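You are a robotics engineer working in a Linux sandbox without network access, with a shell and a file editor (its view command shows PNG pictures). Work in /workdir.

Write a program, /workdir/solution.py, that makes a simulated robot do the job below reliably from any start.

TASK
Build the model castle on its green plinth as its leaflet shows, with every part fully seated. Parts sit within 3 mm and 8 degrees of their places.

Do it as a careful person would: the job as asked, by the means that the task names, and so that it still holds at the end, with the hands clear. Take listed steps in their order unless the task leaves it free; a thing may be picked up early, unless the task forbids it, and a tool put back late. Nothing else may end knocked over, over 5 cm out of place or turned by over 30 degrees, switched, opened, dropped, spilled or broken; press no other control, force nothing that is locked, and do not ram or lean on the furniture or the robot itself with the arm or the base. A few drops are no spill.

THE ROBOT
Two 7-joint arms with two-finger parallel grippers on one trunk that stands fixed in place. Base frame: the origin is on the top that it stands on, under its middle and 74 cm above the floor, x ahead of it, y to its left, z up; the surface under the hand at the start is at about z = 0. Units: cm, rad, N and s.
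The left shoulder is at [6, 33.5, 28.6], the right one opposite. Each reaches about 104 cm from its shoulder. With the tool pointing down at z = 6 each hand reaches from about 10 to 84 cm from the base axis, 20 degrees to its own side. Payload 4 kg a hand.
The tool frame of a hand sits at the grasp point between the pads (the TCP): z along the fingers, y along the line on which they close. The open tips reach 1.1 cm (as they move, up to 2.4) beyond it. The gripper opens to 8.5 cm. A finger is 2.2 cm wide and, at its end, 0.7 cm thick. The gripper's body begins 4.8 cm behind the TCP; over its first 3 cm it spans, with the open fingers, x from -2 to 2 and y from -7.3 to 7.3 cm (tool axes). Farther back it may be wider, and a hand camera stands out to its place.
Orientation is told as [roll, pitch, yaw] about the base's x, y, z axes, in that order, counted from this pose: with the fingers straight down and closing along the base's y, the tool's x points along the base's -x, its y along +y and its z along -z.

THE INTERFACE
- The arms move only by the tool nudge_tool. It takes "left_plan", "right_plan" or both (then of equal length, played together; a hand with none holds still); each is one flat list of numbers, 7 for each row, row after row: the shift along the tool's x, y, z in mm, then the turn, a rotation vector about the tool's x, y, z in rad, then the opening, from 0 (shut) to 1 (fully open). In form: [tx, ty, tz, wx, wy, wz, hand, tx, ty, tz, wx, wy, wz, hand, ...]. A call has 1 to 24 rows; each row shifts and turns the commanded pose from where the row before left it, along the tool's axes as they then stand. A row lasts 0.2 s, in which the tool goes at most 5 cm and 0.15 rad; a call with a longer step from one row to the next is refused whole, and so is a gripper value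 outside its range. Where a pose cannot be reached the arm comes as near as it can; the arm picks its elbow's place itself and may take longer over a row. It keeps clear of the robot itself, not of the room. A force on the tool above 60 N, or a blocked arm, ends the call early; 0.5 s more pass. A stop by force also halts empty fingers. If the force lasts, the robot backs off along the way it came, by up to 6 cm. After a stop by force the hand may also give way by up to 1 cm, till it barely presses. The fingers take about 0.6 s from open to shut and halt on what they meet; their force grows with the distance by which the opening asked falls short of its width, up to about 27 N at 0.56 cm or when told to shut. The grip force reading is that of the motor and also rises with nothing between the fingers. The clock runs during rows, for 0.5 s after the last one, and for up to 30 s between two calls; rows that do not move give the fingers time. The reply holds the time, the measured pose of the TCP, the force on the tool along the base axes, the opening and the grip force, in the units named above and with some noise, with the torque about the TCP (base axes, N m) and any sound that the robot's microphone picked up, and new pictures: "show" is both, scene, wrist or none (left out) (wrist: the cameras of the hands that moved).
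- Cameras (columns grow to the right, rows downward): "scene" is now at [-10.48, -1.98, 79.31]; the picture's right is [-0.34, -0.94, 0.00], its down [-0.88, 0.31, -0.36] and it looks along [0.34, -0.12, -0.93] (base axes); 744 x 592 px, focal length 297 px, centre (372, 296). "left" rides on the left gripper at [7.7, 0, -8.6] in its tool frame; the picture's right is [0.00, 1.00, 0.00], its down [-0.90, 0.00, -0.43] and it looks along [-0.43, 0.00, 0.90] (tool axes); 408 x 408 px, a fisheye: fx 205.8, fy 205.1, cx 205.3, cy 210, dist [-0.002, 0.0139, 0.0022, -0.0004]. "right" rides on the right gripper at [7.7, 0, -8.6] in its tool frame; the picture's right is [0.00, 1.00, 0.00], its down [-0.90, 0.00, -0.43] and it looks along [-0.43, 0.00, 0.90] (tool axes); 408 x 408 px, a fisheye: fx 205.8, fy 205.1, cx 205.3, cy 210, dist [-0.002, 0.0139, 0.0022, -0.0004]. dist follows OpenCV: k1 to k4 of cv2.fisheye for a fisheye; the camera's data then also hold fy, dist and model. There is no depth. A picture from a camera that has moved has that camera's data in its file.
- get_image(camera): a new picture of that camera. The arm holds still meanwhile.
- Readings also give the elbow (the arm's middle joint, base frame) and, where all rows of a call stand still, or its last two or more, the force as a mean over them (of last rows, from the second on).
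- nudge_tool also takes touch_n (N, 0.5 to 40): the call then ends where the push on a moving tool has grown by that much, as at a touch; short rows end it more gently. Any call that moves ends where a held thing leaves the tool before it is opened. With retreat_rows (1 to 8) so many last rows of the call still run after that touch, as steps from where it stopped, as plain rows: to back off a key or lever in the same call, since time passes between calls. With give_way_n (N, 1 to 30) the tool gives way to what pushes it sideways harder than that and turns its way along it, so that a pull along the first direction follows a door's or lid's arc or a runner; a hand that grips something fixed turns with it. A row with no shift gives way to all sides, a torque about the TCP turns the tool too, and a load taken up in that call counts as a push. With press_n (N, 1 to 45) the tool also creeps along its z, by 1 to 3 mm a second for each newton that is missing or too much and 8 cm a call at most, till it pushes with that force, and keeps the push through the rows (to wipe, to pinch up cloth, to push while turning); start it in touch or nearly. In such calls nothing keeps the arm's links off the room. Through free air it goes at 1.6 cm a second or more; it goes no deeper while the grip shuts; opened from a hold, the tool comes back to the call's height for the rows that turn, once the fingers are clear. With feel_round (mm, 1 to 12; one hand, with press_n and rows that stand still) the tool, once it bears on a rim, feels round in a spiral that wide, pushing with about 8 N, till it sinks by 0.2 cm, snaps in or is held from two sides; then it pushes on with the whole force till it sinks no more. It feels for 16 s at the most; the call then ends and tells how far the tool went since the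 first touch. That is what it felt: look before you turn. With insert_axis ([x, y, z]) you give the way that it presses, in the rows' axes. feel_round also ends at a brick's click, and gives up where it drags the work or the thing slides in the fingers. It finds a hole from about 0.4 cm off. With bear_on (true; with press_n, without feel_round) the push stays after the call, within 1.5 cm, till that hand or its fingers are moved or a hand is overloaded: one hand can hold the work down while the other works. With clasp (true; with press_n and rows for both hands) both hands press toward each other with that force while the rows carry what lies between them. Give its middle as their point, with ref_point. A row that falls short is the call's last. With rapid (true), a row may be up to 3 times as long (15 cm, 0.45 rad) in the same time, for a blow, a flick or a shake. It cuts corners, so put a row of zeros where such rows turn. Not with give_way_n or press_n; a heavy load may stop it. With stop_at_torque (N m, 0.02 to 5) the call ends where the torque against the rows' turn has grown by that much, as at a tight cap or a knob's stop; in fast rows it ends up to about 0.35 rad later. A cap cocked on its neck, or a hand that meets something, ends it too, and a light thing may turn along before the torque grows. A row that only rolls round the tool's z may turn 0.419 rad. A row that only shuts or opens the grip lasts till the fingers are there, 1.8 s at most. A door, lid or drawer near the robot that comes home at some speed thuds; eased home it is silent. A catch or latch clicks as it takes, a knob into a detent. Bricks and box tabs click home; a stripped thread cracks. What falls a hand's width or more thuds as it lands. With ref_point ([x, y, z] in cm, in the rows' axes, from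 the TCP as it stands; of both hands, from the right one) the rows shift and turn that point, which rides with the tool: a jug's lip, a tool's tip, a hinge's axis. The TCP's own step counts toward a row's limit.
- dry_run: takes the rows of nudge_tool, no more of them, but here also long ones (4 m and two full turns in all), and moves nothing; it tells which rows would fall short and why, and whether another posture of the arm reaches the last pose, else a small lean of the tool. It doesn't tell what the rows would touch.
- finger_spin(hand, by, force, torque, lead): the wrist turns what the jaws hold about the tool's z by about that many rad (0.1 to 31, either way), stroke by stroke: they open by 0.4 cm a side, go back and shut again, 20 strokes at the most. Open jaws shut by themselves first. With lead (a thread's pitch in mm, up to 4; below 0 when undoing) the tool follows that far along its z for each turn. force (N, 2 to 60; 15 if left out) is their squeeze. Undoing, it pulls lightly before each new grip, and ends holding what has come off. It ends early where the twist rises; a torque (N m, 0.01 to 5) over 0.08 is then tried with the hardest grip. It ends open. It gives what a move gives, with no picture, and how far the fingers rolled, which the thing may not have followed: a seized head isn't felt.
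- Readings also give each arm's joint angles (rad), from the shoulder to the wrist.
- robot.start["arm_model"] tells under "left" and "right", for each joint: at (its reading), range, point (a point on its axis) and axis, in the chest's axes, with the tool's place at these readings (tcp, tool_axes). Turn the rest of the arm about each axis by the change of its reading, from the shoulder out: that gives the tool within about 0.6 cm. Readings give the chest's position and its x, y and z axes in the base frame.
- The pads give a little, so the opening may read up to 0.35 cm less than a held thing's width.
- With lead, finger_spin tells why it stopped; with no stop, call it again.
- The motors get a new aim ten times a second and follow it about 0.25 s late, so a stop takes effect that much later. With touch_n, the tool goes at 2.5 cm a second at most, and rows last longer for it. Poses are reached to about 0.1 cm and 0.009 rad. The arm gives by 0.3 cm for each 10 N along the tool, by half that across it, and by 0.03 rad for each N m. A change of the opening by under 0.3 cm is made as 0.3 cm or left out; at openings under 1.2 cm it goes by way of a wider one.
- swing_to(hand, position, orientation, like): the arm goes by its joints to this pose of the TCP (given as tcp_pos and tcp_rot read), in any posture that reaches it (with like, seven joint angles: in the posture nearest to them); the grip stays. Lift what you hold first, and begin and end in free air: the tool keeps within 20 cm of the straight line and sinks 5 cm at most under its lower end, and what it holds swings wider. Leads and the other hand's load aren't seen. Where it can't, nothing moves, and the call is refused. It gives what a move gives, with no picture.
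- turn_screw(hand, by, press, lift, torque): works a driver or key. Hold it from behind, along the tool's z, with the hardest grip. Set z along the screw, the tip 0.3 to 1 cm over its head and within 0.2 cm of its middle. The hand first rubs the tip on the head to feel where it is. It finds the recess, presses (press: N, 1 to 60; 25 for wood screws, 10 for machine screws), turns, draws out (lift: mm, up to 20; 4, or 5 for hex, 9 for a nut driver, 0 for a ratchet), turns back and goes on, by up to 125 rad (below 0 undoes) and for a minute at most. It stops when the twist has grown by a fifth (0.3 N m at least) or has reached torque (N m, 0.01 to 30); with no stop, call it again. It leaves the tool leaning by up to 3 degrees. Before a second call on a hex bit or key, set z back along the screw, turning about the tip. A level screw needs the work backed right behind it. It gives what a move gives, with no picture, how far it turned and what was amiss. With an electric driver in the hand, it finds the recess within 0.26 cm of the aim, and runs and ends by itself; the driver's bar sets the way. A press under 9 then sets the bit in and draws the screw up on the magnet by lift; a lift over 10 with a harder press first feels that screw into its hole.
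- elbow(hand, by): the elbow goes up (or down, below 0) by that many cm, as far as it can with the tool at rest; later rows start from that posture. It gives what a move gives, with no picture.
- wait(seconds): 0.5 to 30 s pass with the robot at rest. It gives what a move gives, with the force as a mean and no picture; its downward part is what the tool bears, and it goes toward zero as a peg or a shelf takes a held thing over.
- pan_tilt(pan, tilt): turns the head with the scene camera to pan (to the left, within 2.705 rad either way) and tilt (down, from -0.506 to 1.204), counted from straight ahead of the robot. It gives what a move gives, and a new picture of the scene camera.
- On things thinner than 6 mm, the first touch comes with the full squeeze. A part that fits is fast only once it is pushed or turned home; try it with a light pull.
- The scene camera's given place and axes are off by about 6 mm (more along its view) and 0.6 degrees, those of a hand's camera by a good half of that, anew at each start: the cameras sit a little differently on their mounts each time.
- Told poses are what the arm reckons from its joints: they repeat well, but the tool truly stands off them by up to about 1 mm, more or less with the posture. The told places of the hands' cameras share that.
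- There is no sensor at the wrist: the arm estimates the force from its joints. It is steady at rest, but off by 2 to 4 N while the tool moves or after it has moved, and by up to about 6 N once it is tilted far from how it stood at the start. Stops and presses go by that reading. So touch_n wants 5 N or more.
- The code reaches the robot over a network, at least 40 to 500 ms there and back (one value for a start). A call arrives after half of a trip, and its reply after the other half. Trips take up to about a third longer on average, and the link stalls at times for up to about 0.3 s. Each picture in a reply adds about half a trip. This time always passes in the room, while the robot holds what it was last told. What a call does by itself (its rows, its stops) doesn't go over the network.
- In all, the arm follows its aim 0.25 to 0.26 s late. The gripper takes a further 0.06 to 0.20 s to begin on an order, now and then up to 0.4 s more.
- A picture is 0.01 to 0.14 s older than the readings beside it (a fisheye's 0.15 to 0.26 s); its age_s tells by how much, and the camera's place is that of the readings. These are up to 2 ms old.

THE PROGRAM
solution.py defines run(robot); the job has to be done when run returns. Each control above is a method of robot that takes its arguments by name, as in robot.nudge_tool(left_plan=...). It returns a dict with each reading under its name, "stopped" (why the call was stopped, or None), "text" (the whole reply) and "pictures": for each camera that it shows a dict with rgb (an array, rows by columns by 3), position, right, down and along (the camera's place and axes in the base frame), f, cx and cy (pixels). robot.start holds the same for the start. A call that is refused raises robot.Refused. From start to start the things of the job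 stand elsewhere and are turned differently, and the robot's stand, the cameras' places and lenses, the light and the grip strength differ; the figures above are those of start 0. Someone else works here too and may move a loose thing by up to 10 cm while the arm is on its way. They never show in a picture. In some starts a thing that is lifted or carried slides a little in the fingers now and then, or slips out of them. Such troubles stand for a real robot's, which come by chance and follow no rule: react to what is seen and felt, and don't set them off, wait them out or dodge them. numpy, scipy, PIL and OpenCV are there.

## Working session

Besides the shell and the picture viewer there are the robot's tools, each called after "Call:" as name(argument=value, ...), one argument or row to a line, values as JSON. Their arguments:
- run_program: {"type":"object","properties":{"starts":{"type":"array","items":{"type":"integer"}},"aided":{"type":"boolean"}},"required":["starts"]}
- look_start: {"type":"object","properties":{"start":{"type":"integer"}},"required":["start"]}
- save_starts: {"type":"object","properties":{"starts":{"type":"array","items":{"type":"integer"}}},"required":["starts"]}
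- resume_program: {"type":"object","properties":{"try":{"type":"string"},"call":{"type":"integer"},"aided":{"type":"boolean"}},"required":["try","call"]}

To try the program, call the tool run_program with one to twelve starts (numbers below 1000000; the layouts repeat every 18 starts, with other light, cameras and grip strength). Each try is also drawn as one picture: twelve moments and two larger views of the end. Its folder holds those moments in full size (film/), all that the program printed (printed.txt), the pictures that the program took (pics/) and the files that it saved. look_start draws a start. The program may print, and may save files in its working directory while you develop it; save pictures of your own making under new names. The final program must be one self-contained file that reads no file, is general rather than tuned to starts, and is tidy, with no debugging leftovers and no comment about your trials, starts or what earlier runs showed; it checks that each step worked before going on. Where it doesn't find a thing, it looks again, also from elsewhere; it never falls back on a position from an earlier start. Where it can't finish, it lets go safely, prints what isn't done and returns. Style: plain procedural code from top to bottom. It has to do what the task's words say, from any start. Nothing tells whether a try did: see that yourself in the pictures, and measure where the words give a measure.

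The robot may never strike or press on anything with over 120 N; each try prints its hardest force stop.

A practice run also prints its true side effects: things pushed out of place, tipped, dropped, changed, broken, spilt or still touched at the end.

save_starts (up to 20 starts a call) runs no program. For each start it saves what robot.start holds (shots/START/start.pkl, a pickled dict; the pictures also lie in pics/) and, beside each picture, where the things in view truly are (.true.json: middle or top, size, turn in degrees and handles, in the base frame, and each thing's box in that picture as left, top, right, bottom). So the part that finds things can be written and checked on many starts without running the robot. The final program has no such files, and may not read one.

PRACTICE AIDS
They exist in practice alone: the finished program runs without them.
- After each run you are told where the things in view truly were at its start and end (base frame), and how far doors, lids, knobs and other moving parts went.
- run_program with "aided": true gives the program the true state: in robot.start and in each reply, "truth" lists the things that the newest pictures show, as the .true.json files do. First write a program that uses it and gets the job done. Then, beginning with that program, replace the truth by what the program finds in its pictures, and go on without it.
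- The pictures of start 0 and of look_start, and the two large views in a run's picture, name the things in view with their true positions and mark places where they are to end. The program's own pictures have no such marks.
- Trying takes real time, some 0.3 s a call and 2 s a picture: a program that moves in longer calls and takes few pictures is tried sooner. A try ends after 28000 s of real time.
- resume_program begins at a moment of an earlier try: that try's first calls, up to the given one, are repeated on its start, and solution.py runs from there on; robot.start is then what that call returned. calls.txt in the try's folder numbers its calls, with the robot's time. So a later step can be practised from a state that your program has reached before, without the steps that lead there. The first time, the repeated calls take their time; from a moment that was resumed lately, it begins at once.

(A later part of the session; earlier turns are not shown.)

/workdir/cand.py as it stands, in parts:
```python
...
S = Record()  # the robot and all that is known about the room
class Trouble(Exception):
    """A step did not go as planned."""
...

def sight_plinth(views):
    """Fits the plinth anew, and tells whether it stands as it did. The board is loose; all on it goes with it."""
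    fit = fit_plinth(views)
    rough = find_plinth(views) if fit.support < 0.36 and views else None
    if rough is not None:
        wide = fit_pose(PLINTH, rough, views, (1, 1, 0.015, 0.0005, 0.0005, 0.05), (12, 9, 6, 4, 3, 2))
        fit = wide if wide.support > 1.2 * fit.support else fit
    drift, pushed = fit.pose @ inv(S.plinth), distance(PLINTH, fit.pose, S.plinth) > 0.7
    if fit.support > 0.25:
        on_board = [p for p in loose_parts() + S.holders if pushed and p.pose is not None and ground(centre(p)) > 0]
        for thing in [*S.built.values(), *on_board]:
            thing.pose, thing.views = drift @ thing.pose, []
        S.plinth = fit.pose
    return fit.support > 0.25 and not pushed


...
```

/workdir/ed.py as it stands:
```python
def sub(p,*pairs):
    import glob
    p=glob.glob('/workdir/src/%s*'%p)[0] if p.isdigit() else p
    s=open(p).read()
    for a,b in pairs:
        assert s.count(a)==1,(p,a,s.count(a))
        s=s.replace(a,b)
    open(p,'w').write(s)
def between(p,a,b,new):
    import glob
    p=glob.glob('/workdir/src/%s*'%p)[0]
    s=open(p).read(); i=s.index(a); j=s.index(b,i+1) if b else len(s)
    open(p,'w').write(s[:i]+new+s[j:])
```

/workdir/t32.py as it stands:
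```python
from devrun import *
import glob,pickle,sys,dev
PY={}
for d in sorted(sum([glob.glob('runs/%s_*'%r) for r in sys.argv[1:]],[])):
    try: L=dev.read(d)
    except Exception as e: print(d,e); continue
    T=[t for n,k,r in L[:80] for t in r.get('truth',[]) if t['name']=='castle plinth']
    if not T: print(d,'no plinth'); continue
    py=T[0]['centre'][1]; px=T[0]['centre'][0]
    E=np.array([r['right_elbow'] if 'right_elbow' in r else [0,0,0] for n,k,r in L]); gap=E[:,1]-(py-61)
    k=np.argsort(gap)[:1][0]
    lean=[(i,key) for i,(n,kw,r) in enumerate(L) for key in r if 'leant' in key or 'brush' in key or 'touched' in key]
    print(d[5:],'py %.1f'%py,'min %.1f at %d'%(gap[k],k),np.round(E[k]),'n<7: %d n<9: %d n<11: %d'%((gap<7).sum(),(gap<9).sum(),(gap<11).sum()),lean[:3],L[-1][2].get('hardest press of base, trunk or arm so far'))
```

```bash
cd /workdir && python3 - <<'E'
from ed import *
sub('70',('''    sight_plinth(views)
    S.disturbed = False
''','''    if not views:
        raise Trouble("the castle can't be seen")
    sight_plinth(views)
    S.disturbed = False
'''))
E
python3 lint.py; cat scen.json; cat solution.py; rm -rf src_bak11; cp -r src src_bak11; (timeout 280 python3 plantest.py 3 6 7 > o1 2>&1 & timeout 280 python3 plantest.py 8 13 17 > o2 2>&1; wait); cat o1 o2 | cut -c1-330
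```

```text
2456 lines
unused var evidence level
{}
import sys; sys.path.insert(0,'/workdir')
from devrun import run
3 short wall r hand over w5.1 sl0.3/1.3 c0.5 m0.60 1s; long wall r hand over w4.6 sl0.0/1.6 c1.2 m0.15 2s; keep l hand over w4.0 sl0.3/1.8 c0.2 m0.60 1s; gatehouse top l hand over w6.2 sl0.3/1.3 c0.3 m0.60 1s; turret r set down w5.0 sl0.3/0.5 c0.7 m0.60 9s
6 short wall r hand over w5.1 sl0.3/1.8 c0.5 m0.60 2s; short wall r set down w5.1 sl0.5/0.5 c0.3 m0.60 3s; gatehouse top l set down w6.2 sl1.0/0.5 c0.3 m0.60 0s; tower foot r place w4.4 sl0.3/0.3 c0.4 m0.60 9s; turret r hand over w4.4 sl1.0/2.1 c0.4 m0.60 1s
7 short wall l hand over w5.1 sl0.0/1.6 c0.5 m0.60 1s; keep r hand over w4.0 sl0.0/1.6 c0.2 m0.60 1s; turret r hand over w4.4 sl0.5/2.6 c0.4 m0.60 3s
8 tower foot r place w4.4 sl0.3/0.3 c0.5 m0.60 8s; turret r hand over w4.4 sl0.8/2.4 c0.3 m0.60 2s
13 keep l hand over w4.0 sl0.0/1.6 c0.2 m0.60 1s
17 
```

Call:
run_program(
  starts=[272,273,274,277,278,283,285,287],
  aided=true,
)

```text
start 272: the program ran to its end; ended at 1538 s after 680 calls; force stops 0; side effects: none; picture: runs/034_start272/film.png
truly, at the start (base frame, cm): long castle wall middle [45.8, -7.1, 3.2], turned -83.0 degrees; short castle wall middle [16.4, -36.2, 2.8], turned 22.0 degrees; short castle wall middle [18.5, -10.5, 3.2], turned -12.0 degrees; castle gate middle [41.0, 23.0, 4.2], turned -90.0 degrees; portcullis middle [32.5, -18.5, 4.6], turned -90.0 degrees; gatehouse top middle [43.4, 41.2, 2.1], turned 135.0 degrees; grey tower foot middle [16.7, -3.3, 2.8], turned 52.0 degrees; white turret middle [18.7, 27.3, 3.1], turned -131.0 degrees; blue turret roof middle [22.1, 36.5, 3.0], turned 89.0 degrees; grey tower foot middle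 [46.2, 21.3, 3.1], turned 12.0 degrees; white turret middle [35.4, 27.2, 3.1], turned -56.0 degrees; blue turret roof middle [35.7, 40.8, 2.7], turned -87.0 degrees; castle keep middle [12.8, -19.2, 2.0], turned 51.0 degrees; keep battlement middle [29.5, -37.2, 2.1], turned 94.0 degrees; red flag middle [41.5, -33.5, 3.5], turned -90.0 degrees; castle leaflet middle [62.0, 1.4, 13.3], turned -93.0 degrees
truly, at the end (base frame, cm): long castle wall middle [35.6, 1.5, 3.9], turned 90.0 degrees; short castle wall middle [32.1, -6.5, 3.9], turned -180.0 degrees; short castle wall middle [32.1, 9.5, 3.9], turned -180.0 degrees; castle gate middle [27.0, 1.5, 4.9], turned -90.0 degrees; portcullis middle [27.0, 1.5, 5.3], turned 90.0 degrees; gatehouse top middle [27.0, 1.5, 8.4], turned -90.0 degrees; grey tower foot middle [26.9, 9.5, 4.4], turned 176.0 degrees; white turret middle [26.9, -6.4, 8.0], turned 97.0 degrees; blue turret roof middle [27.0, 9.6, 11.5], turned -46.0 degrees; grey tower foot middle [27.0, -6.5, 4.4], turned 72.0 degrees; white turret middle [27.0, 9.5, 8.0], turned -145.0 degrees; blue turret roof middle [26.9, -6.5, 11.5], turned 113.0 degrees; castle keep middle [31.7, 1.5, 5.7], turned -180.0 degrees; keep battlement middle [31.7, 1.6, 10.4], turned -90.0 degrees; red flag middle [31.7, 0.5, 12.9], turned -92.0 degrees
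battlement: the battlement does not go in
The castle is built.
built 15 calls 680 real 1797

start 273: the program ran to its end; ended at 1734 s after 728 calls; force stops 0; side effects: none; picture: runs/034_start273/film.png
truly, at the start (base frame, cm): long castle wall middle [51.4, -15.2, 0.6], turned -90.0 degrees; short castle wall middle [16.5, -4.2, 2.3], turned 103.0 degrees; short castle wall middle [33.9, -39.7, 0.6], turned -6.0 degrees; castle gate middle [41.0, 23.0, 4.2], turned -90.0 degrees; portcullis middle [32.5, -18.5, 4.6], turned -90.0 degrees; gatehouse top middle [50.6, 39.5, 1.3], turned 105.0 degrees; grey tower foot middle [40.8, 40.7, 2.8], turned -124.0 degrees; white turret middle [15.9, 29.0, 2.7], turned 23.0 degrees; blue turret roof middle [20.8, 39.1, 3.0], turned -54.0 degrees; grey tower foot middle [45.3, 10.3, 3.1], turned -105.0 degrees; white turret middle [18.4, 10.3, 3.1], turned -17.0 degrees; blue turret roof middle [31.5, 35.3, 3.0], turned -90.0 degrees; castle keep middle [23.4, -43.2, 2.0], turned 7.0 degrees; keep battlement middle [49.6, -31.2, 2.1], turned -157.0 degrees; red flag middle [41.5, -33.5, 3.5], turned -90.0 degrees; castle leaflet middle [63.4, 1.2, 13.3], turned -89.0 degrees
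truly, at the end (base frame, cm): long castle wall middle [35.6, 1.5, 3.9], turned -90.0 degrees; short castle wall middle [32.1, 9.5, 3.9], turned 0.0 degrees; short castle wall middle [32.1, -6.5, 3.9], turned 0.0 degrees; castle gate middle [26.9, 1.5, 4.9], turned -90.0 degrees; portcullis middle [26.9, 1.5, 5.3], turned 89.0 degrees; gatehouse top middle [26.9, 1.5, 8.4], turned -90.0 degrees; grey tower foot middle [26.9, -6.5, 4.4], turned 152.0 degrees; white turret middle [26.9, -6.5, 8.0], turned 108.0 degrees; blue turret roof middle [26.9, 9.5, 11.5], turned 67.0 degrees; grey tower foot middle [26.9, 9.5, 4.4], turned -141.0 degrees; white turret middle [26.9, 9.5, 8.0], turned -110.0 degrees; blue turret roof middle [26.9, -6.5, 11.5], turned -88.0 degrees; castle keep middle [31.7, 1.5, 5.7], turned -90.0 degrees; keep battlement middle [31.7, 1.5, 10.4], turned 180.0 degrees; red flag middle [31.7, 0.5, 12.9], turned -93.0 degrees
The castle is built.
built 15 calls 728 real 1878

start 274: the program ran to its end; ended at 1403 s after 586 calls; force stops 0; side effects: none; picture: runs/034_start274/film.png
truly, at the start (base frame, cm): long castle wall middle [42.3, -8.3, 3.2], turned -153.0 degrees; short castle wall middle [15.9, 11.8, 2.8], turned 3.0 degrees; short castle wall middle [38.4, -18.0, 3.2], turned -149.0 degrees; castle gate middle [41.0, 33.0, 4.2], turned -90.0 degrees; portcullis middle [32.5, -8.5, 4.6], turned -90.0 degrees; gatehouse top middle [32.2, 37.0, 2.5], turned -42.0 degrees; grey tower foot middle [18.7, 27.3, 3.1], turned -51.0 degrees; white turret middle [21.3, 37.5, 3.1], turned -144.0 degrees; blue turret roof middle [24.4, 49.4, 3.0], turned 82.0 degrees; grey tower foot middle [43.2, 17.8, 3.1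], turned 129.0 degrees; white turret middle [48.5, 40.7, 3.1], turned -55.0 degrees; blue turret roof middle [33.0, 49.3, 3.0], turned 67.0 degrees; castle keep middle [24.2, -25.5, 5.0], turned 165.0 degrees; keep battlement middle [47.6, -20.2, 2.3], turned -21.0 degrees; castle plinth middle [30.5, 11.5, 2.0], turned -90.0 degrees; castle parts board middle [33.5, 11.5, 1.2], turned -90.0 degrees
truly, at the end (base frame, cm): long castle wall middle [35.6, 11.6, 3.9], turned 90.0 degrees; short castle wall middle [32.1, 19.6, 3.9], turned 0.0 degrees; short castle wall middle [32.1, 3.6, 3.9], turned 180.0 degrees; castle gate middle [27.0, 11.6, 4.9], turned 90.0 degrees; portcullis middle [27.0, 11.6, 5.3], turned 90.0 degrees; gatehouse top middle [27.0, 11.6, 8.4], turned -90.0 degrees; grey tower foot middle [26.9, 3.6, 4.4], turned -80.0 degrees; white turret middle [26.9, 3.6, 8.0], turned 5.0 degrees; blue turret roof middle [27.0, 3.6, 11.5], turned 23.0 degrees; grey tower foot middle [26.9, 19.5, 4.4], turned 41.0 degrees; white turret middle [26.9, 19.6, 8.0], turned -141.0 degrees; blue turret roof middle [27.0, 19.6, 11.5], turned -17.0 degrees; castle keep middle [31.7, 11.5, 5.7], turned -90.0 degrees; keep battlement middle [31.6, 11.6, 10.4], turned -90.0 degrees; red flag middle [31.6, 10.5, 12.9], turned -91.0 degrees
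The castle is built.
built 15 calls 586 real 1550

start 277: the program ran to its end; ended at 1685 s after 698 calls; force stops 0; side effects: none; picture: runs/034_start277/film.png
truly, at the start (base frame, cm): long castle wall middle [36.5, -10.0, 3.2], turned -90.0 degrees; short castle wall middle [15.7, -10.1, 3.2], turned -121.0 degrees; short castle wall middle [19.2, -30.1, 0.6], turned 4.0 degrees; castle gate middle [36.0, 33.0, 4.2], turned -90.0 degrees; portcullis middle [27.5, -8.5, 4.6], turned -90.0 degrees; gatehouse top middle [17.3, 50.5, 2.3], turned 116.0 degrees; grey tower foot middle [10.8, 15.0, 2.6], turned -88.0 degrees; white turret middle [4.4, 6.3, 2.2], turned -136.0 degrees; blue turret roof middle [42.6, 38.6, 3.0], turned -101.0 degrees; grey tower foot middle [27.1, 27.3, 3.1], turned 81.0 degrees; white turret middle [31.8, 47.6, 3.1], turned -48.0 degrees; blue turret roof middle [23.6, 50.6, 2.8], turned 85.0 degrees; castle keep middle [40.1, -32.5, 2.0], turned 176.0 degrees; keep battlement middle [45.5, -19.5, 2.0], turned -152.0 degrees; red flag middle [36.5, -23.6, 3.5], turned -90.0 degrees; castle leaflet middle [57.2, 7.9, 13.3], turned -87.0 degrees
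truly, at the end (base frame, cm): long castle wall middle [30.6, 11.6, 3.9], turned 90.0 degrees; short castle wall middle [27.1, 19.5, 3.9], turned 0.0 degrees; short castle wall middle [27.2, 3.5, 3.9], turned -180.0 degrees; castle gate middle [21.9, 11.5, 4.9], turned 90.0 degrees; portcullis middle [21.8, 11.4, 5.3], turned 90.0 degrees; gatehouse top middle [21.9, 11.5, 8.4], turned 90.0 degrees; grey tower foot middle [21.9, 3.5, 4.4], turned -165.0 degrees; white turret middle [21.9, 3.5, 8.0], turned -90.0 degrees; blue turret roof middle [21.9, 3.5, 11.5], turned 170.0 degrees; grey tower foot middle [21.9, 19.5, 4.4], turned -64.0 degrees; white turret middle [21.9, 19.4, 8.0], turned 116.0 degrees; blue turret roof middle [22.0, 19.4, 11.5], turned 55.0 degrees; castle keep middle [26.7, 11.5, 5.7], turned -180.0 degrees; keep battlement middle [26.7, 11.5, 10.4], turned -180.0 degrees; red flag middle [26.7, 10.4, 12.9], turned -90.0 degrees
battlement: the battlement is not where it was seen
The castle is built.
built 15 calls 698 real 1859

start 278: the program ran to its end; ended at 2112 s after 818 calls; force stops 0; side effects: none; picture: runs/034_start278/film.png
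truly, at the start (base frame, cm): long castle wall middle [43.4, 8.7, 3.2], turned -80.0 degrees; short castle wall middle [19.5, -4.6, 3.2], turned -134.0 degrees; short castle wall middle [42.2, -11.0, 3.2], turned 109.0 degrees; castle gate middle [36.0, 38.0, 4.2], turned -90.0 degrees; portcullis middle [27.5, -3.5, 4.6], turned -90.0 degrees; gatehouse top middle [42.2, 39.8, 2.5], turned 105.0 degrees; grey tower foot middle [18.1, 32.0, 3.1], turned 2.0 degrees; white turret middle [22.7, 45.1, 3.1], turned -70.0 degrees; blue turret roof middle [14.2, 52.3, 3.0], turned 63.0 degrees; grey tower foot middle [27.8, 32.8, 3.1], turned -21.0 degrees; white turret middle [4.5, 23.4, 2.2], turned -16.0 degrees; blue turret roof middle [23.2, 56.1, 2.7], turned 118.0 degrees; castle keep middle [13.9, 3.3, 5.0], turned 108.0 degrees; keep battlement middle [12.2, 13.1, 2.1], turned 69.0 degrees; red flag middle [36.5, -18.6, 3.5], turned -90.0 degrees; castle leaflet middle [58.7, 14.3, 13.3], turned -90.0 degrees
truly, at the end (base frame, cm): long castle wall middle [30.6, 16.5, 3.9], turned 90.0 degrees; short castle wall middle [27.1, 24.5, 3.9], turned -180.0 degrees; short castle wall middle [27.1, 8.6, 3.9], turned 0.0 degrees; castle gate middle [21.9, 16.6, 4.9], turned -90.0 degrees; portcullis middle [21.9, 16.6, 5.3], turned 90.0 degrees; gatehouse top middle [21.9, 16.5, 8.4], turned 90.0 degrees; grey tower foot middle [21.9, 8.6, 4.4], turned 75.0 degrees; white turret middle [21.9, 24.6, 8.0], turned 154.0 degrees; blue turret roof middle [21.9, 8.6, 11.5], turned -57.0 degrees; grey tower foot middle [21.9, 24.5, 4.4], turned -147.0 degrees; white turret middle [21.9, 8.6, 8.0], turned 76.0 degrees; blue turret roof middle [21.9, 24.6, 11.5],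 turned 132.0 degrees; castle keep middle [26.7, 16.5, 5.7], turned -90.0 degrees; keep battlement middle [26.7, 16.5, 10.4], turned 90.0 degrees; red flag middle [26.7, 15.4, 12.9], turned -90.0 degrees
gate: the gate has slipped out of the left hand
battlement: the battlement has slipped out of the right hand
flag: the flag has slipped out of the right hand
flag: the pennant points askew
The castle is built.
built 15 calls 818 real 2350

start 283: the program ran to its end; ended at 1903 s after 827 calls; force stops 0; side effects: none; picture: runs/034_start283/film.png
truly, at the start (base frame, cm): long castle wall middle [46.3, -9.7, 3.2], turned 86.0 degrees; short castle wall middle [45.1, -22.7, 3.2], turned -114.0 degrees; short castle wall middle [37.1, -17.7, 3.2], turned 127.0 degrees; castle gate middle [41.0, 33.0, 4.2], turned -90.0 degrees; portcullis middle [32.5, -8.5, 4.6], turned -90.0 degrees; gatehouse top middle [47.2, 36.5, 2.5], turned 26.0 degrees; grey tower foot middle [16.2, 11.9, 2.7], turned -111.0 degrees; white turret middle [19.9, 30.7, 3.1], turned 39.0 degrees; blue turret roof middle [25.5, 49.4, 3.0], turned -23.0 degrees; grey tower foot middle [45.0, 11.3, 3.1], turned -11.0 degrees; white turret middle [31.5, 37.5, 3.1], turned -90.0 degrees; blue turret roof middle [33.7, 44.4, 3.0], turned 17.0 degrees; castle keep middle [25.9, -32.2, 2.0], turned -25.0 degrees; keep battlement middle [18.9, -26.5, 2.0], turned 156.0 degrees; red flag middle [41.5, -23.5, 3.5], turned -90.0 degrees; castle leaflet middle [61.4, 9.8, 13.3], turned -87.0 degrees
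truly, at the end (base frame, cm): long castle wall middle [35.6, 11.6, 3.9], turned -90.0 degrees; short castle wall middle [32.1, 3.6, 3.9], turned 180.0 degrees; short castle wall middle [32.1, 19.6, 3.9], turned 0.0 degrees; castle gate middle [26.9, 11.5, 4.9], turned 90.0 degrees; portcullis middle [26.9, 11.6, 5.3], turned 90.0 degrees; gatehouse top middle [26.8, 11.6, 8.4], turned -90.0 degrees; grey tower foot middle [26.9, 3.6, 4.4], turned -90.0 degrees; white turret middle [26.9, 3.6, 8.0], turned -67.0 degrees; blue turret roof middle [26.9, 3.6, 11.5], turned 110.0 degrees; grey tower foot middle [26.9, 19.6, 4.4], turned -117.0 degrees; white turret middle [27.0, 19.6, 8.0], turned 161.0 degrees; blue turret roof middle [27.0, 19.6, 11.5], turned -72.0 degrees; castle keep middle [31.7, 11.6, 5.7], turned 0.0 degrees; keep battlement middle [31.8, 11.6, 10.4], turned -90.0 degrees; red flag middle [31.8, 10.5, 12.9], turned -86.0 degrees
keep: the keep is not where it was seen
keep: the keep does not go in
gate: the gate does not go in
portcullis: the portcullis has slipped out of the right hand
the short wall is not in its seat
turret: the turret has slipped out of the left hand
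battlement: the battlement has slid in the left hand
The castle is built.
built 15 calls 827 real 2188

start 285: the program ran to its end; ended at 1533 s after 622 calls; force stops 0; side effects: none; picture: runs/034_start285/film.png
truly, at the start (base frame, cm): long castle wall middle [42.5, -6.5, 3.2], turned -32.0 degrees; short castle wall middle [14.7, -26.6, 0.6], turned 108.0 degrees; short castle wall middle [26.3, -10.5, 3.2], turned 85.0 degrees; castle gate middle [41.0, 33.0, 4.2], turned -90.0 degrees; portcullis middle [32.5, -8.5, 4.6], turned -90.0 degrees; gatehouse top middle [48.2, 38.6, 2.5], turned -119.0 degrees; grey tower foot middle [46.8, 46.6, 3.1], turned -28.0 degrees; white turret middle [19.6, 36.5, 3.1], turned 167.0 degrees; blue turret roof middle [20.2, 45.1, 3.0], turned 23.0 degrees; grey tower foot middle [31.5, 29.5, 3.1], turned -90.0 degrees; white turret middle [35.2, 36.5, 3.1], turned -123.0 degrees; blue turret roof middle [34.8, 46.4, 3.0], turned 9.0 degrees; castle keep middle [46.7, -19.4, 5.0], turned 164.0 degrees; keep battlement middle [17.2, -10.7, 2.1], turned 60.0 degrees; red flag middle [41.5, -23.6, 3.5], turned -90.0 degrees; castle plinth middle [30.5, 11.5, 2.0], turned -90.0 degrees
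truly, at the end (base frame, cm): long castle wall middle [35.6, 11.4, 3.9], turned 90.0 degrees; short castle wall middle [32.1, 3.5, 3.9], turned -180.0 degrees; short castle wall middle [32.1, 19.5, 3.9], turned -180.0 degrees; castle gate middle [26.9, 11.5, 4.9], turned -90.0 degrees; portcullis middle [26.9, 11.5, 5.3], turned 90.0 degrees; gatehouse top middle [27.0, 11.4, 8.4], turned 90.0 degrees; grey tower foot middle [26.9, 3.5, 4.4], turned -13.0 degrees; white turret middle [26.9, 3.5, 8.0], turned -17.0 degrees; blue turret roof middle [26.9, 3.5, 11.5], turned 24.0 degrees; grey tower foot middle [26.9, 19.5, 4.4], turned 135.0 degrees; white turret middle [26.9, 19.5, 8.0], turned 146.0 degrees; blue turret roof middle [26.9, 19.5, 11.5], turned -77.0 degrees; castle keep middle [31.7, 11.4, 5.7], turned -180.0 degrees; keep battlement middle [31.7, 11.5, 10.4], turned -90.0 degrees; red flag middle [31.7, 10.4, 12.9], turned -87.0 degrees
short wall: the short wall has slid in the right hand
The castle is built.
built 15 calls 622 real 1762

start 287: the program ran to its end; ended at 1712 s after 749 calls; force stops 0; side effects: none; picture: runs/034_start287/film.png
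truly, at the start (base frame, cm): long castle wall middle [44.9, -10.6, 3.2], turned -66.0 degrees; short castle wall middle [37.8, -26.2, 3.2], turned -63.0 degrees; short castle wall middle [37.3, -17.2, 3.2], turned 87.0 degrees; castle gate middle [41.0, 33.0, 4.2], turned -90.0 degrees; portcullis middle [32.5, -8.5, 4.6], turned -90.0 degrees; gatehouse top middle [49.6, 41.7, 2.4], turned -178.0 degrees; grey tower foot middle [18.8, 25.5, 3.1], turned 84.0 degrees; white turret middle [23.8, 34.0, 3.1], turned -90.0 degrees; blue turret roof middle [18.5, 49.5, 2.7], turned -73.0 degrees; grey tower foot middle [46.0, 16.6, 3.1], turned -112.0 degrees; white turret middle [35.0, 37.7, 3.1], turned -7.0 degrees; blue turret roof middle [45.4, 50.6, 2.8], turned 50.0 degrees; castle keep middle [20.5, -24.8, 5.0], turned -142.0 degrees; keep battlement middle [26.6, -17.8, 2.3], turned 110.0 degrees; red flag middle [41.5, -23.6, 3.5], turned -90.0 degrees; castle plinth middle [30.5, 11.5, 2.0], turned -90.0 degrees
truly, at the end (base frame, cm): long castle wall middle [35.6, 11.6, 3.9], turned 90.0 degrees; short castle wall middle [32.1, 3.6, 3.9], turned -180.0 degrees; short castle wall middle [32.1, 19.5, 3.9], turned 0.0 degrees; castle gate middle [27.0, 11.6, 4.9], turned -90.0 degrees; portcullis middle [27.0, 11.6, 5.3], turned 90.0 degrees; gatehouse top middle [26.9, 11.6, 8.4], turned 90.0 degrees; grey tower foot middle [26.9, 19.6, 4.4], turned -66.0 degrees; white turret middle [26.9, 19.6, 8.0], turned 124.0 degrees; blue turret roof middle [27.0, 3.6, 11.5], turned 31.0 degrees; grey tower foot middle [27.0, 3.6, 4.4], turned -46.0 degrees; white turret middle [27.0, 3.6, 8.0], turned -99.0 degrees; blue turret roof middle [26.9, 19.6,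 11.5], turned 52.0 degrees; castle keep middle [31.8, 11.5, 5.7], turned -90.0 degrees; keep battlement middle [31.8, 11.6, 10.4], turned 90.0 degrees; red flag middle [31.8, 10.5, 12.9], turned -92.0 degrees
tower foot: the tower foot has slipped out of the right hand
turret: the turret is not where it was seen
turret: the turret has slipped out of the right hand
The castle is built.
built 15 calls 749 real 1835
```

```bash
cd /workdir && python3 t32.py 034 2>&1 | cut -c1-220 | tail -20; grep -n -E "TROUBLE|UNSEATED|SLID|make way|DRAG" runs/034_start283/dbg.txt | cut -c1-160
```

```text
034_start272 py 1.5 min 15.8 at 554 [ -1. -44.  69.] n<7: 0 n<9: 0 n<11: 0 [] None
034_start273 py 1.5 min 9.5 at 195 [ 24. -50.  63.] n<7: 0 n<9: 0 n<11: 2 [] None
034_start274 py 11.5 min 8.9 at 539 [ 26. -41.  65.] n<7: 0 n<9: 1 n<11: 55 [] None
034_start277 py 11.5 min 8.1 at 159 [ -3. -41.  69.] n<7: 0 n<9: 18 n<11: 22 [] None
034_start278 py 16.5 min 6.6 at 765 [ -4. -38.  69.] n<7: 132 n<9: 226 n<11: 235 [] None
034_start283 py 11.5 min 8.6 at 786 [ 28. -41.  64.] n<7: 0 n<9: 39 n<11: 97 [] None
034_start285 py 11.5 min 7.9 at 122 [ -3. -42.  69.] n<7: 0 n<9: 42 n<11: 49 [] None
034_start287 py 11.5 min 7.5 at 640 [ -2. -42.  69.] n<7: 0 n<9: 112 n<11: 135 [] None
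75: 234  670 | TROUBLE the keep is not where it was seen
101: 302  802 | TROUBLE the keep does not go in
140: 359  941 | TROUBLE the gate does not go in
145: 364  962 | SLID 0.49
158: 389 1011 | TROUBLE the portcullis has slipped out of the right hand
164: 398 1031 | UNSEATED 1
267: 592 1585 | TROUBLE the turret has slipped out of the left hand
367: 766 2053 | SLID 0.66
369: 766 2053 | TROUBLE the battlement has slid in the left hand
```

View /workdir/runs/034_start283/film.png

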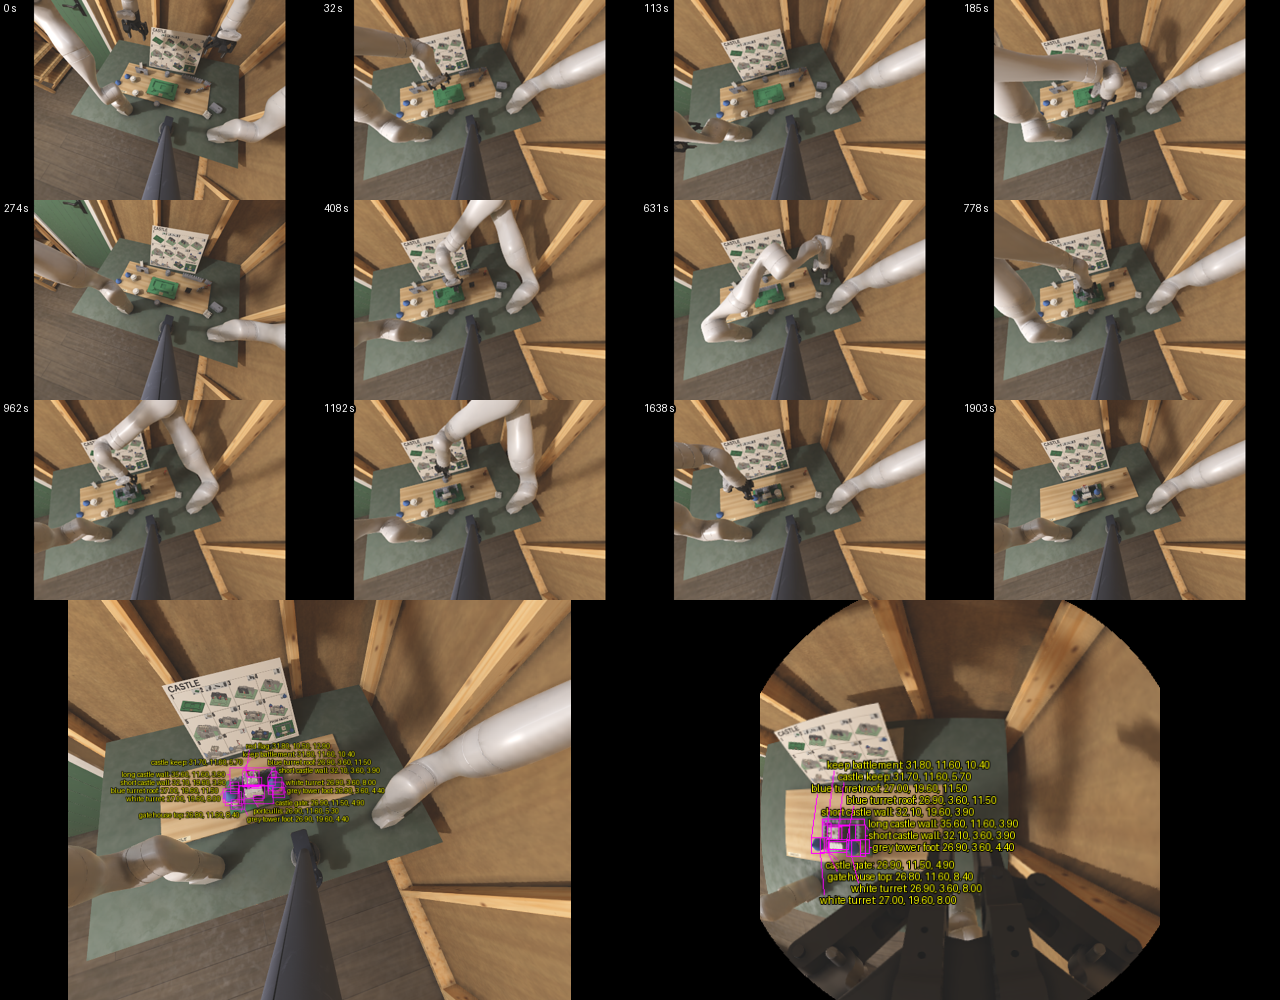

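```bash
cd /workdir && sed -n 156,180p runs/034_start283/dbg.txt | cut -c1-200; sed -n 88,110p runs/034_start283/dbg.txt | cut -c1-200; cat build.py
```

```text
 386 1001 | closed 0.03 False 0.39 0.40 (-1.10 0.30 -1.50)
 387 1004 | action place
 389 1011 | TROUBLE the portcullis has slipped out of the right hand
 398 1026 | plinth 0.57 [-0.057 -0.035 0.004] 1.84 
 398 1027 | seat 4 4 0.52 0.53 0.03 0.06 0.43 0 T[-0.11 0.04 0.00] yaw+0 tilt 0/0 <ov36>
 398 1028 | seat 3 4 0.52 0.53 0.08 0.10 0.60 0 T[-0.11 -0.05 0.00] yaw+0 tilt 0/0 <ov37>
 398 1030 | seat 2 4 0.52 0.52 0.04 0.05 0.43 0 T[-0.01 -0.04 -0.00] yaw+0 tilt 0/0 <ov38>
 398 1031 | seat 1 4 0.29 0.53 0.40 0.84 0.40 0 T[-0.09 -0.35 -0.09] yaw+0 tilt 0/11 <ov39>
 398 1031 | UNSEATED 1
 398 1031 | seat 0 4 0.52 0.52 0.05 0.06 0.39 0 T[-0.12 -0.05 -0.00] yaw+0 tilt 0/0 <ov40>
 411 1055 | recheck short wall 0.68 0.59 0.45 [0.07 0.04 -0.02] T[-0.08 0.05 -0.05] yaw+0 tilt 11/11
 411 1067 | search 1 ((portcullis 0.71 [29.46 -2.27 1.73] T[0.06 0.03 -0.17] yaw+0 tilt 76/77))
 418 1094 | recheck short wall 0.68 0.75 0.60 [-0.011 -0.004 0.023] T[-0.08 0.05 -0.05] yaw+0 tilt 11/11
 418 1094 | recheck portcullis 0.71 0.78 0.57 [-0.11 -0.02 0.06] T[0.06 0.03 -0.17] yaw+0 tilt 76/77
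 418 1094 | recheck tower foot 0.71 0.72 0.52 [-0.08 -0.01 -0.00] T[0.01 0.04 0.03] yaw+0 tilt 1/0
 418 1095 | inspected short wall 3 0.75 0.60 [-0.011 -0.004 0.023] T[-0.09 0.04 -0.03] yaw+0 tilt 10/11
 418 1101 | pick right place 1.20 0.51 0.35 0.00 0.18
 422 1110 | before grip 0.51 0.25 [-0.06 0.05 0.00] T[-0.16 0.09 -0.03] yaw+0 tilt 10/11 <ov41>
 425 1114 | closed 0.09 False 1.20 1.20 (1.50 -1.30 -2.20)
 426 1117 | action place
 426 1117 | elbow right [0.58 0.80 -0.79 1.54 0.63 1.25 1.62]
 429 1122 | hold short wall 0.56 0.58 0.18 [-0.002 0.008 -0.002] T[-0.15 0.06 -0.02] yaw+1 tilt 0/0 <ov42>
 429 1122 | plinth 0.57 [-0.12 0.02 0.00] -1.21 
 432 1130 | hold short wall 0.55 0.60 0.26 [-0.050 -0.005 -0.003] T[-0.13 0.09 -0.01] yaw+0 tilt 0/1 <ov43>
 432 1130 | plinth 0.55 [0.051 0.041 -0.000] 1.19 
 276  745 | recheck keep 0.75 0.70 0.49 [0.12 0.05 0.00] T[-0.06 -0.08 0.03] yaw-0 tilt 90/90
 276  745 | inspected keep 3 0.69 0.48 [0.07 0.02 -0.03] T[0.01 -0.06 0.00] yaw-0 tilt 90/90
 276  746 | pick left hand over 4.00 0.22 0.60 1.83 0.26
 277  748 | elbow left [0.88 1.32 -0.51 0.25 -0.03 1.67 0.48]
 280  753 | before grip 0.57 0.28 [0.011 -0.011 0.003] T[0.02 -0.07 0.00] yaw-3 tilt 90/90 <ov17>
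 283  756 | closed 0.12 False 4.00 4.00 (0.20 -0.20 1.20)
 284  758 | action hand over
 290  773 | measured 0.18 0.56 0.59 T[0.03 0.08 0.02] yaw-10 tilt 53/53 T[0.01 0.15 0.06] yaw-10 tilt 54/53 <ov18>
 290  773 | offered T[0.00 0.13 0.06] yaw-10 tilt 54/53 <ov19>
 293  779 | closed 0.08 False 4.00 4.00 (0.80 -2.40 -0.30)
 296  786 | action place
 299  799 | hold keep 0.61 0.63 0.16 [0.14 -0.04 0.00] T[-0.14 0.03 0.10] yaw-1 tilt 1/1 <ov20>
 299  799 | plinth 0.65 [-0.10 -0.04 -0.00] -0.52 
 302  802 | TROUBLE the keep does not go in
 302  802 | action place
 302  803 | elbow right [0.64 0.72 -0.73 1.47 0.52 1.13 1.68]
 305  806 | hold keep 0.63 0.64 0.13 [0.11 -0.02 -0.00] T[-0.11 0.01 0.12] yaw-0 tilt 0/0 <ov21>
 305  806 | plinth 0.65 [0.002 0.036 0.002] 0.96 
 310  825 | measured 0.24 0.62 0.61 T[-0.07 0.10 0.09] yaw-0 tilt 1/0 T[-0.18 0.11 0.15] yaw+1 tilt 0/0 <ov22>
 310  825 | aside True 0
 313  832 | hold keep 0.62 0.65 0.30 [0.10 0.03 -0.01] T[-0.05 0.02 0.04] yaw+0 tilt 1/1 <ov23>
 313  832 | plinth 0.66 [0.025 0.059 0.008] 0.42 
 315  837 | touch 0 [-0.08 0.06 0.09] (-1.30 -0.40 -1.60) True T[-0.09 0.04 -0.00] yaw+0 tilt 0/0
import glob,sys
def source(skip=()):
    return ''.join(l for f in sorted(glob.glob('/workdir/src/*.py')) for l in open(f) if not l.strip().startswith('dbg('))
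def load(g,skip=()):
    g.setdefault('dbg',lambda *a: None)
    for f in sorted(glob.glob('/workdir/src/*.py')):
        if not any(s in f for s in skip): exec(compile(open(f).read(),f,'exec'),g)
if __name__=='__main__':
    open('/workdir/solution.py','w').write(source().rstrip()+'\n')
```

```bash
cd /workdir && python3 lint.py && python3 build.py && cp solution.py sol_035.py && md5sum solution.py && grep -n -i -E "dbg|truth|open\(|pickle|LAST\b|layout|trial|debug|\brun [0-9]" solution.py; grep -n "#" solution.py | grep -v -- "-----" | cut -c1-150; python3 -c "
import solution; print('imports ok')"
```

```text
2456 lines
unused var evidence level
0c8ca4fe07d506abe810d5439816bf03  solution.py
1593:    """What can be done with a part once it is held, from the best to the last resort.
1823:    """Looks for a part whose place is unknown: where it was last seen, then all over the table."""
23:S = Record()  # the robot and all that is known about the room
88:# A shape is made of solids that are added or cut away in turn. Its origin is the middle of its
89:# underside. A solid is a square or round column, given by its levels: (z, length, width).
187:ROUND = 24  # the turns that stand for a round part's symmetry
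190:SHELF_FRONT, SHELF_UNDERSIDE = 20.5, 65.5  # a wall shelf hangs over the table behind the plinth
203:# The ways in which a part can rest, as turns from upright.
207:# turns: how many times a part looks the same in a full turn; pinches: axes and widths to hold it by.
250:# Parts that can't stand alone begin in holders.
253:# The leaflet's steps in their order: the part, the earlier step that it goes on (None for the plinth),
254:# where its underside sits on that, and how far it slides into or over it.
493:# Colours against that of the wooden board (warmth, greenness, lightness): their means and spreads.
505:# How much a part of each colour may look like each of them, in glare or shade.
582:        tops = shape.skin if shape.colour == "red" else faces_up(shape, pose)  # a flag shows little from above
807:        starts.append(part.pose @ shift(z=8.6) @ ON_HEAD)  # the same pennant with the pole on its other side
869:SAG = 2.5  # how far a carried part may slide down in the fingers
873:HOME_JOINTS = np.array([0.55, 0.15, 0.0, 1.85, 0.0, 1.14, 0.0])  # elbow up, tool down, roll in mid-range
874:PARKED_JOINTS = np.array([0.0, -0.25, 0.0, 1.2, 0.0, 1.7, 0.0])  # high over the other arm's way
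894:    low[[3, 5]] = np.minimum(0.25, joints[[3, 5]] - 0.01)  # elbow and wrist never straighten
895:    high[2] = min(high[2], max(1.8, abs(joints[2]) + 0.2))  # nor does the upper arm wind up
929:            [(3.8, 10.0), (-2.2, 2.2), (-13.5, -7.5)],  # the camera
930:            [(3.8, 7.4), (-4.7, 4.7), (-16.4, -13.8)],  # the housing behind it
931:            [(-5.5, -3.8), (-1.8, 1.8), (-12.2, -8.1)]]  # the box across from it
1012:    stud = np.interp(v, (-26, -16), (0, 2))  # the right wall's frame stands out beside the table
1021:    to_other = balls - postures[0].points[1] * (1, -1, 1)  # the robot keeps an arm well away from the other's shoulder
1168:        S.reading = {**S.robot.wait(seconds=1), "stopped": S.reading["stopped"]}  # the fingers are still closing
1190:        share = 1 if ended or options or norm(lag[:3, 3]) > 0.25 else 0.5  # small lags are mostly play in the joints
1310:CLEAR_VIEW = 0.23  # from the tool's z to the middle of what a hand's camera sees beside the fingers
1420:STAND_OFF = 5.0  # how far back along its fingers a hand waits before and after a grip
1421:PLAY = 1.6  # how much wider than a part the fingers open to take it
1422:LET_GO = 0.7  # and to leave it
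1423:GRIP_DEPTHS = (0.22, 0.5, 0.75, 1.1, 1.6, 2.3, 3.1)  # how far the finger tips may reach over a part
1864:# How a part may have slid between the pads: along the tool's x and z, and turned about its y.
1939:    doubtful = 0.58 if part.name in HOLDERS else 0.45  # thin parts are measured less well
1996:    colour = max(0.3 * coloured(part.shape, now.pose, [view], others), 0.5 * now.support)  # colours fail in deep shade
2091:            if feel_toward(hand, back, step=0.5) > 3:  # a push that eases is felt as a touch, too
2097:SEATED = 0.14  # how far over its seat a part may seem to be when it is down
2098:DROPS_IN = {"portcullis": 2.0, "flag": 0.6}  # heights from which deep seats take their parts for sure
2099:FIRST_SEARCH = (0, 0, 0.12, -0.12)  # along the tool's x, where the pads leave a part free
2194:        if height > depth - 0.15:  # it stands on the rim, which tells how far it sticks out of the fingers
2303:    S.disturbed = False  # whether something has happened that may have upset the castle
imports ok
```

```bash
cd /workdir && cat src/10_shapes.py
```

```text
# ---------------------------------------------------------------- shapes
# A shape is made of solids that are added or cut away in turn. Its origin is the middle of its
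# underside. A solid is a square or round column, given by its levels: (z, length, width).

VOXEL = 0.1


def column(*levels, at=(0, 0), round=False, cut=False, pose=np.eye(4)):
    return Record(levels=np.array(levels, float), pose=shift(*at) @ pose, round=round, cut=cut)


def block(length, width, bottom, top, **options):
    return column((bottom, length, width), (top, length, width), **options)


def drum(*levels, **options):
    return column(*[(z, diameter, diameter) for z, diameter in levels], round=True, **options)


def merlons(places, length, width, bottom, rows=(0,), height=0.6):
    return [block(length, width, bottom, bottom + height, at=(x, y)) for x in places for y in rows]


def inside(solids, points):
    result = np.zeros(points.shape[:-1], bool)
    for solid in solids:
        x, y, z = np.moveaxis(apply(inv(solid.pose), points), -1, 0)
        heights, lengths, widths = solid.levels.T
        u, v = 2 * x / np.interp(z, heights, lengths), 2 * y / np.interp(z, heights, widths)
        within = np.hypot(u, v) if solid.round else np.maximum(abs(u), abs(v))
        result[(within < 1) & (z > heights[0]) & (z < heights[-1])] = not solid.cut
    return result


def sharp_edges(solids, step):
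    """Points along the real edges of a shape, with each edge's direction and its way out."""
    ends = []
    for solid in solids:
        if solid.round:
            angles = np.linspace(0, 2 * np.pi, max(8, int(np.pi * solid.levels[:, 1].max() / step)) + 1)
            outline = np.c_[np.cos(angles), np.sin(angles)] / (1 + np.cos(angles[1] / 2)) * 2
        else:
            outline = np.array([(1, 1), (-1, 1), (-1, -1), (1, -1), (1, 1)])
        rings = [apply(solid.pose, np.c_[outline * size / 2, np.full(len(outline), z)]) for z, *size in solid.levels]
        ends += [pair for ring in rings for pair in zip(ring, ring[1:])]
        if not solid.round:
            ends += [pair for low, high in zip(rings, rings[1:]) for pair in zip(low[1:], high[1:])]
    points, along = [], []
    for a, b in ends:
        if norm(b - a) > 0.12:
            count = max(1, round(norm(b - a) / step))
            points += [a + (b - a) * (k + 0.5) / count for k in range(count)]
            along += [unit(b - a)] * count
    points, along = np.array(points), np.array(along)
    across = unit(np.cross(along, [0.31, 0.52, 0.8]))
    angles = np.linspace(0, 2 * np.pi, 24, endpoint=False)[:, None, None]
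    probes = np.cos(angles) * across + np.sin(angles) * np.cross(along, across)
    filled = inside(solids, points + 0.08 * probes)
    share, out = filled.mean(0), -unit((probes * filled[..., None]).sum(0))
    real = (share > 0.05) & (share < 0.95) & (abs(share - 0.5) > 0.07)
    real[[pair[1] for pair in cKDTree(points).query_pairs(0.03)]] = False
    return points[real], along[real], out[real]


def round_sides(solids, step):
    """Heights on the round solids that stand on the shape's axis, with radius and its slope."""
    sides = []
    for solid in solids:
        if solid.round and not solid.cut and np.allclose(solid.pose, np.eye(4)):
            for (z0, d0, _), (z1, d1, _) in zip(solid.levels, solid.levels[1:]):
                count = round((z1 - z0) / step)
                sides += [(z0 + (z1 - z0) * s, (d0 + (d1 - d0) * s) / 2, (d1 - d0) / (z1 - z0) / 2)
                          for s in (np.arange(count) + 0.5) / max(count, 1)]
    return np.array(sides).reshape(-1, 3)


def make_shape(solids, step=0.3, colour=None, **facts):
    """A shape with its voxels, its edges and points on its skin."""
    corners = np.vstack([apply(s.pose, [(length / 2 * x, width / 2 * y, z) for x in (-1, 1) for y in (-1, 1)])
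                         for s in solids if not s.cut for z, length, width in s.levels])
    bounds = np.c_[corners.min(0), corners.max(0)]
    cells = np.stack(np.meshgrid(*[np.arange(a - VOXEL / 2, b + VOXEL, VOXEL) for a, b in bounds], indexing="ij"), -1)
    voxels = inside(solids, cells.astype(np.float32))
    surface = cells[voxels & ~ndimage.binary_erosion(voxels)]
    skin = surface[np.unique(np.round(surface / 0.4), axis=0, return_index=True)[1]]
    edges = sharp_edges(solids, step)
    return Record(solids=solids, bounds=bounds, middle=bounds.mean(1), voxels=voxels, edges=edges,
                  sides=round_sides(solids, step), skin=np.vstack([skin, edges[0]]), colour=colour, **facts)


def wall(length, count):
    merlon = length / (2 * count - 1)
    return [block(length - 0.3, 1.2, 0, 0.6), block(length, 1.2, 0.6, 4.0),
            *merlons(np.linspace(merlon - length, length - merlon, count) / 2, merlon, 1.2, 4.0)]


def boss(bottom, **options):
    return drum((bottom, 3.1), (bottom + 0.65, 3.1), (bottom + 0.8, 2.8), **options)


ROUND = 24  # the turns that stand for a round part's symmetry
BOARD_MIDDLE, BOARD_SIZE, BOARD_TOP = np.array([0.0, 3.0]), np.array([76.0, 31.0]), 0.9
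TABLE_SIZE = np.array([122.0, 84.0])
SHELF_FRONT, SHELF_UNDERSIDE = 20.5, 65.5  # a wall shelf hangs over the table behind the plinth
PLINTH_TOP, POCKET_DEPTH = 2.2, 0.6

PLINTH = make_shape([
    block(23, 15, -1.3, 0),
    block(16.88, 1.28, -0.6, 0, at=(0, 5.1), cut=True), block(4.08, 4.08, -0.6, 0, at=(0, 1.2), cut=True),
    block(11.08, 1.68, -0.6, 0, at=(0, -3.6), cut=True),
    *[block(1.28, 4.88, -0.6, 0, at=(x, 1.6), cut=True) for x in (-8, 8)],
    *[boss(0, at=(x, -3.6)) for x in (-8, 8)]], step=0.4)

LEAFLET = make_shape([block(42, 0.1, 0, 30.2)], step=1.0)
LEAFLET_LEAN, LEAFLET_FOOT = 0.523, 0.42

# The ways in which a part can rest, as turns from upright.
UPRIGHT, ON_FACE, ON_END, ON_HEAD = np.eye(4), turn(x=np.pi / 2), turn(y=np.pi / 2), turn(x=np.pi)
X, Y, Z = range(3)

# turns: how many times a part looks the same in a full turn; pinches: axes and widths to hold it by.
SHAPES = {
    "short wall": make_shape(
        wall(5.1, 4), colour="grey", turns=2,
        rests=(UPRIGHT, ON_FACE, ON_END, ON_HEAD), pinches=((Y, 1.2), (X, 5.1), (Z, 4.6))),
    "long wall": make_shape(
        wall(17.1, 10), colour="grey", turns=2, rests=(UPRIGHT, ON_FACE, ON_HEAD), pinches=((Y, 1.2), (Z, 4.6))),
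    "keep": make_shape(
        [block(4, 4, 0, 7.4), column((7.4, 3, 3), (8.05, 3, 3), (8.2, 2.7, 2.7)),
         *[block(0.4, 0.1, 4.65, 6.15, cut=True, pose=turn(z=k * np.pi / 2) @ shift(y=1.95)) for k in range(4)]],
        colour="grey", turns=4, rests=(UPRIGHT, ON_FACE, ON_HEAD), pinches=((Y, 4.0),)),
    "gate": make_shape(
        [block(11, 1.6, 0, 6), *merlons((-5.17, -3.9, 3.9, 5.17), 0.66, 1.6, 6),
         block(3.3, 1.6, 0, 2.55, cut=True), block(4.3, 0.5, 0, 6, cut=True),
         drum((-0.8, 3.3), (0.8, 3.3), cut=True, pose=shift(z=2.55) @ turn(x=np.pi / 2))],
        colour="grey", turns=2, rests=(UPRIGHT, ON_FACE), pinches=((Y, 1.6), (Z, 6.6))),
    "portcullis": make_shape(
        [block(4.2, 0.4, 0, 7.3), *[block(0.35, 0.4, 0, 0.5, at=(x, 0), cut=True) for x in np.arange(-2.5, 3) * 0.65]],
        colour="black", turns=2, rests=(UPRIGHT, ON_FACE, ON_END), pinches=((Y, 0.4), (X, 4.2))),
    "gatehouse top": make_shape(
        [block(6.2, 2.6, 0, 2.5), *merlons(np.linspace(-2.77, 2.77, 5), 0.66, 0.5, 2.5, rows=(-1.05, 1.05)),
         block(6.2, 1.7, 0, 0.8, cut=True), block(4.3, 0.5, 0.8, 2.2, cut=True)],
        colour="white", turns=2, rests=(UPRIGHT, ON_FACE, ON_END, ON_HEAD), pinches=((X, 6.2), (Y, 2.6), (Z, 3.1))),
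    "tower foot": make_shape(
        [drum((0, 4.4), (3.6, 4.4)), boss(3.6), drum((0, 3.16), (3, 3.16), cut=True)],
        colour="grey", turns=ROUND, rests=(UPRIGHT, ON_FACE, ON_HEAD), pinches=((Y, 4.4),)),
    "turret": make_shape(
        [drum((0, 4.4), (2.8, 4.4), (3.2, 5), (3.6, 5)), boss(3.6), drum((0, 3.16), (3, 3.16), cut=True)],
        colour="white", turns=ROUND, rests=(UPRIGHT, ON_FACE, ON_HEAD), pinches=((Y, 5.0), (Y, 4.4))),
    "roof": make_shape(
        [drum((0, 4.8), (1, 4.8), (4.2, 0.1)), drum((0, 3.16), (0.9, 3.16), cut=True)],
        colour="blue", turns=ROUND, rests=(UPRIGHT, turn(x=2.2)), pinches=((Y, 4.8),)),
    "battlement": make_shape(
        [block(4.6, 4.6, 0, 1.3), *merlons((-1.97, -0.66, 0.66, 1.97), 0.66, 0.66, 1.3, rows=(-1.97, 1.97)),
         *merlons((-1.97, 1.97), 0.66, 0.66, 1.3, rows=(-0.66, 0.66)), drum((1.3, 1.2), (2.7, 1.2)),
         drum((1.2, 0.6), (2.7, 0.6), cut=True), block(3.1, 3.1, 0, 0.8, cut=True)],
        colour="white", turns=4, rests=(UPRIGHT, ON_FACE, turn(x=2.75)), pinches=((Y, 4.6),)),
    "flag": make_shape(
        [drum((0, 0.5), (5.3, 0.5)),
         column((0.2, 1.4, 0.1), (2.15, 0.05, 0.1), pose=shift(z=4.3) @ turn(y=np.pi / 2))],
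        step=0.2, colour="red", turns=1, rests=(UPRIGHT, ON_FACE, inv(ON_FACE)), pinches=((Y, 0.5), (X, 0.5))),
}

# Parts that can't stand alone begin in holders.
HOLDERS = {"portcullis": make_shape([block(3.2, 1.6, 0, 1.3)]), "flag": make_shape([block(2.2, 2.2, 0, 1.5)])}

# The leaflet's steps in their order: the part, the earlier step that it goes on (None for the plinth),
# where its underside sits on that, and how far it slides into or over it.
STEPS = [
    ("short wall", None, shift(-8, 1.6, -0.6) @ turn(z=np.pi / 2), 0.6),
    ("short wall", None, shift(8, 1.6, -0.6) @ turn(z=np.pi / 2), 0.6),
    ("long wall", None, shift(0, 5.1, -0.6), 0.6),
    ("keep", None, shift(0, 1.2, -0.6), 0.6),
    ("gate", None, shift(0, -3.6, -0.6), 0.6),
    ("portcullis", 4, shift(), 6.0),
    ("gatehouse top", 4, shift(z=5.2), 2.1),
    ("tower foot", None, shift(-8, -3.6, 0), 0.8),
    ("tower foot", None, shift(8, -3.6, 0), 0.8),
    ("turret", 7, shift(z=3.6), 0.8),
    ("turret", 8, shift(z=3.6), 0.8),
    ("roof", 9, shift(z=3.6), 0.8),
    ("roof", 10, shift(z=3.6), 0.8),
    ("battlement", 3, shift(z=7.4), 0.8),
    ("flag", 13, shift(z=1.2), 1.5),
]
```

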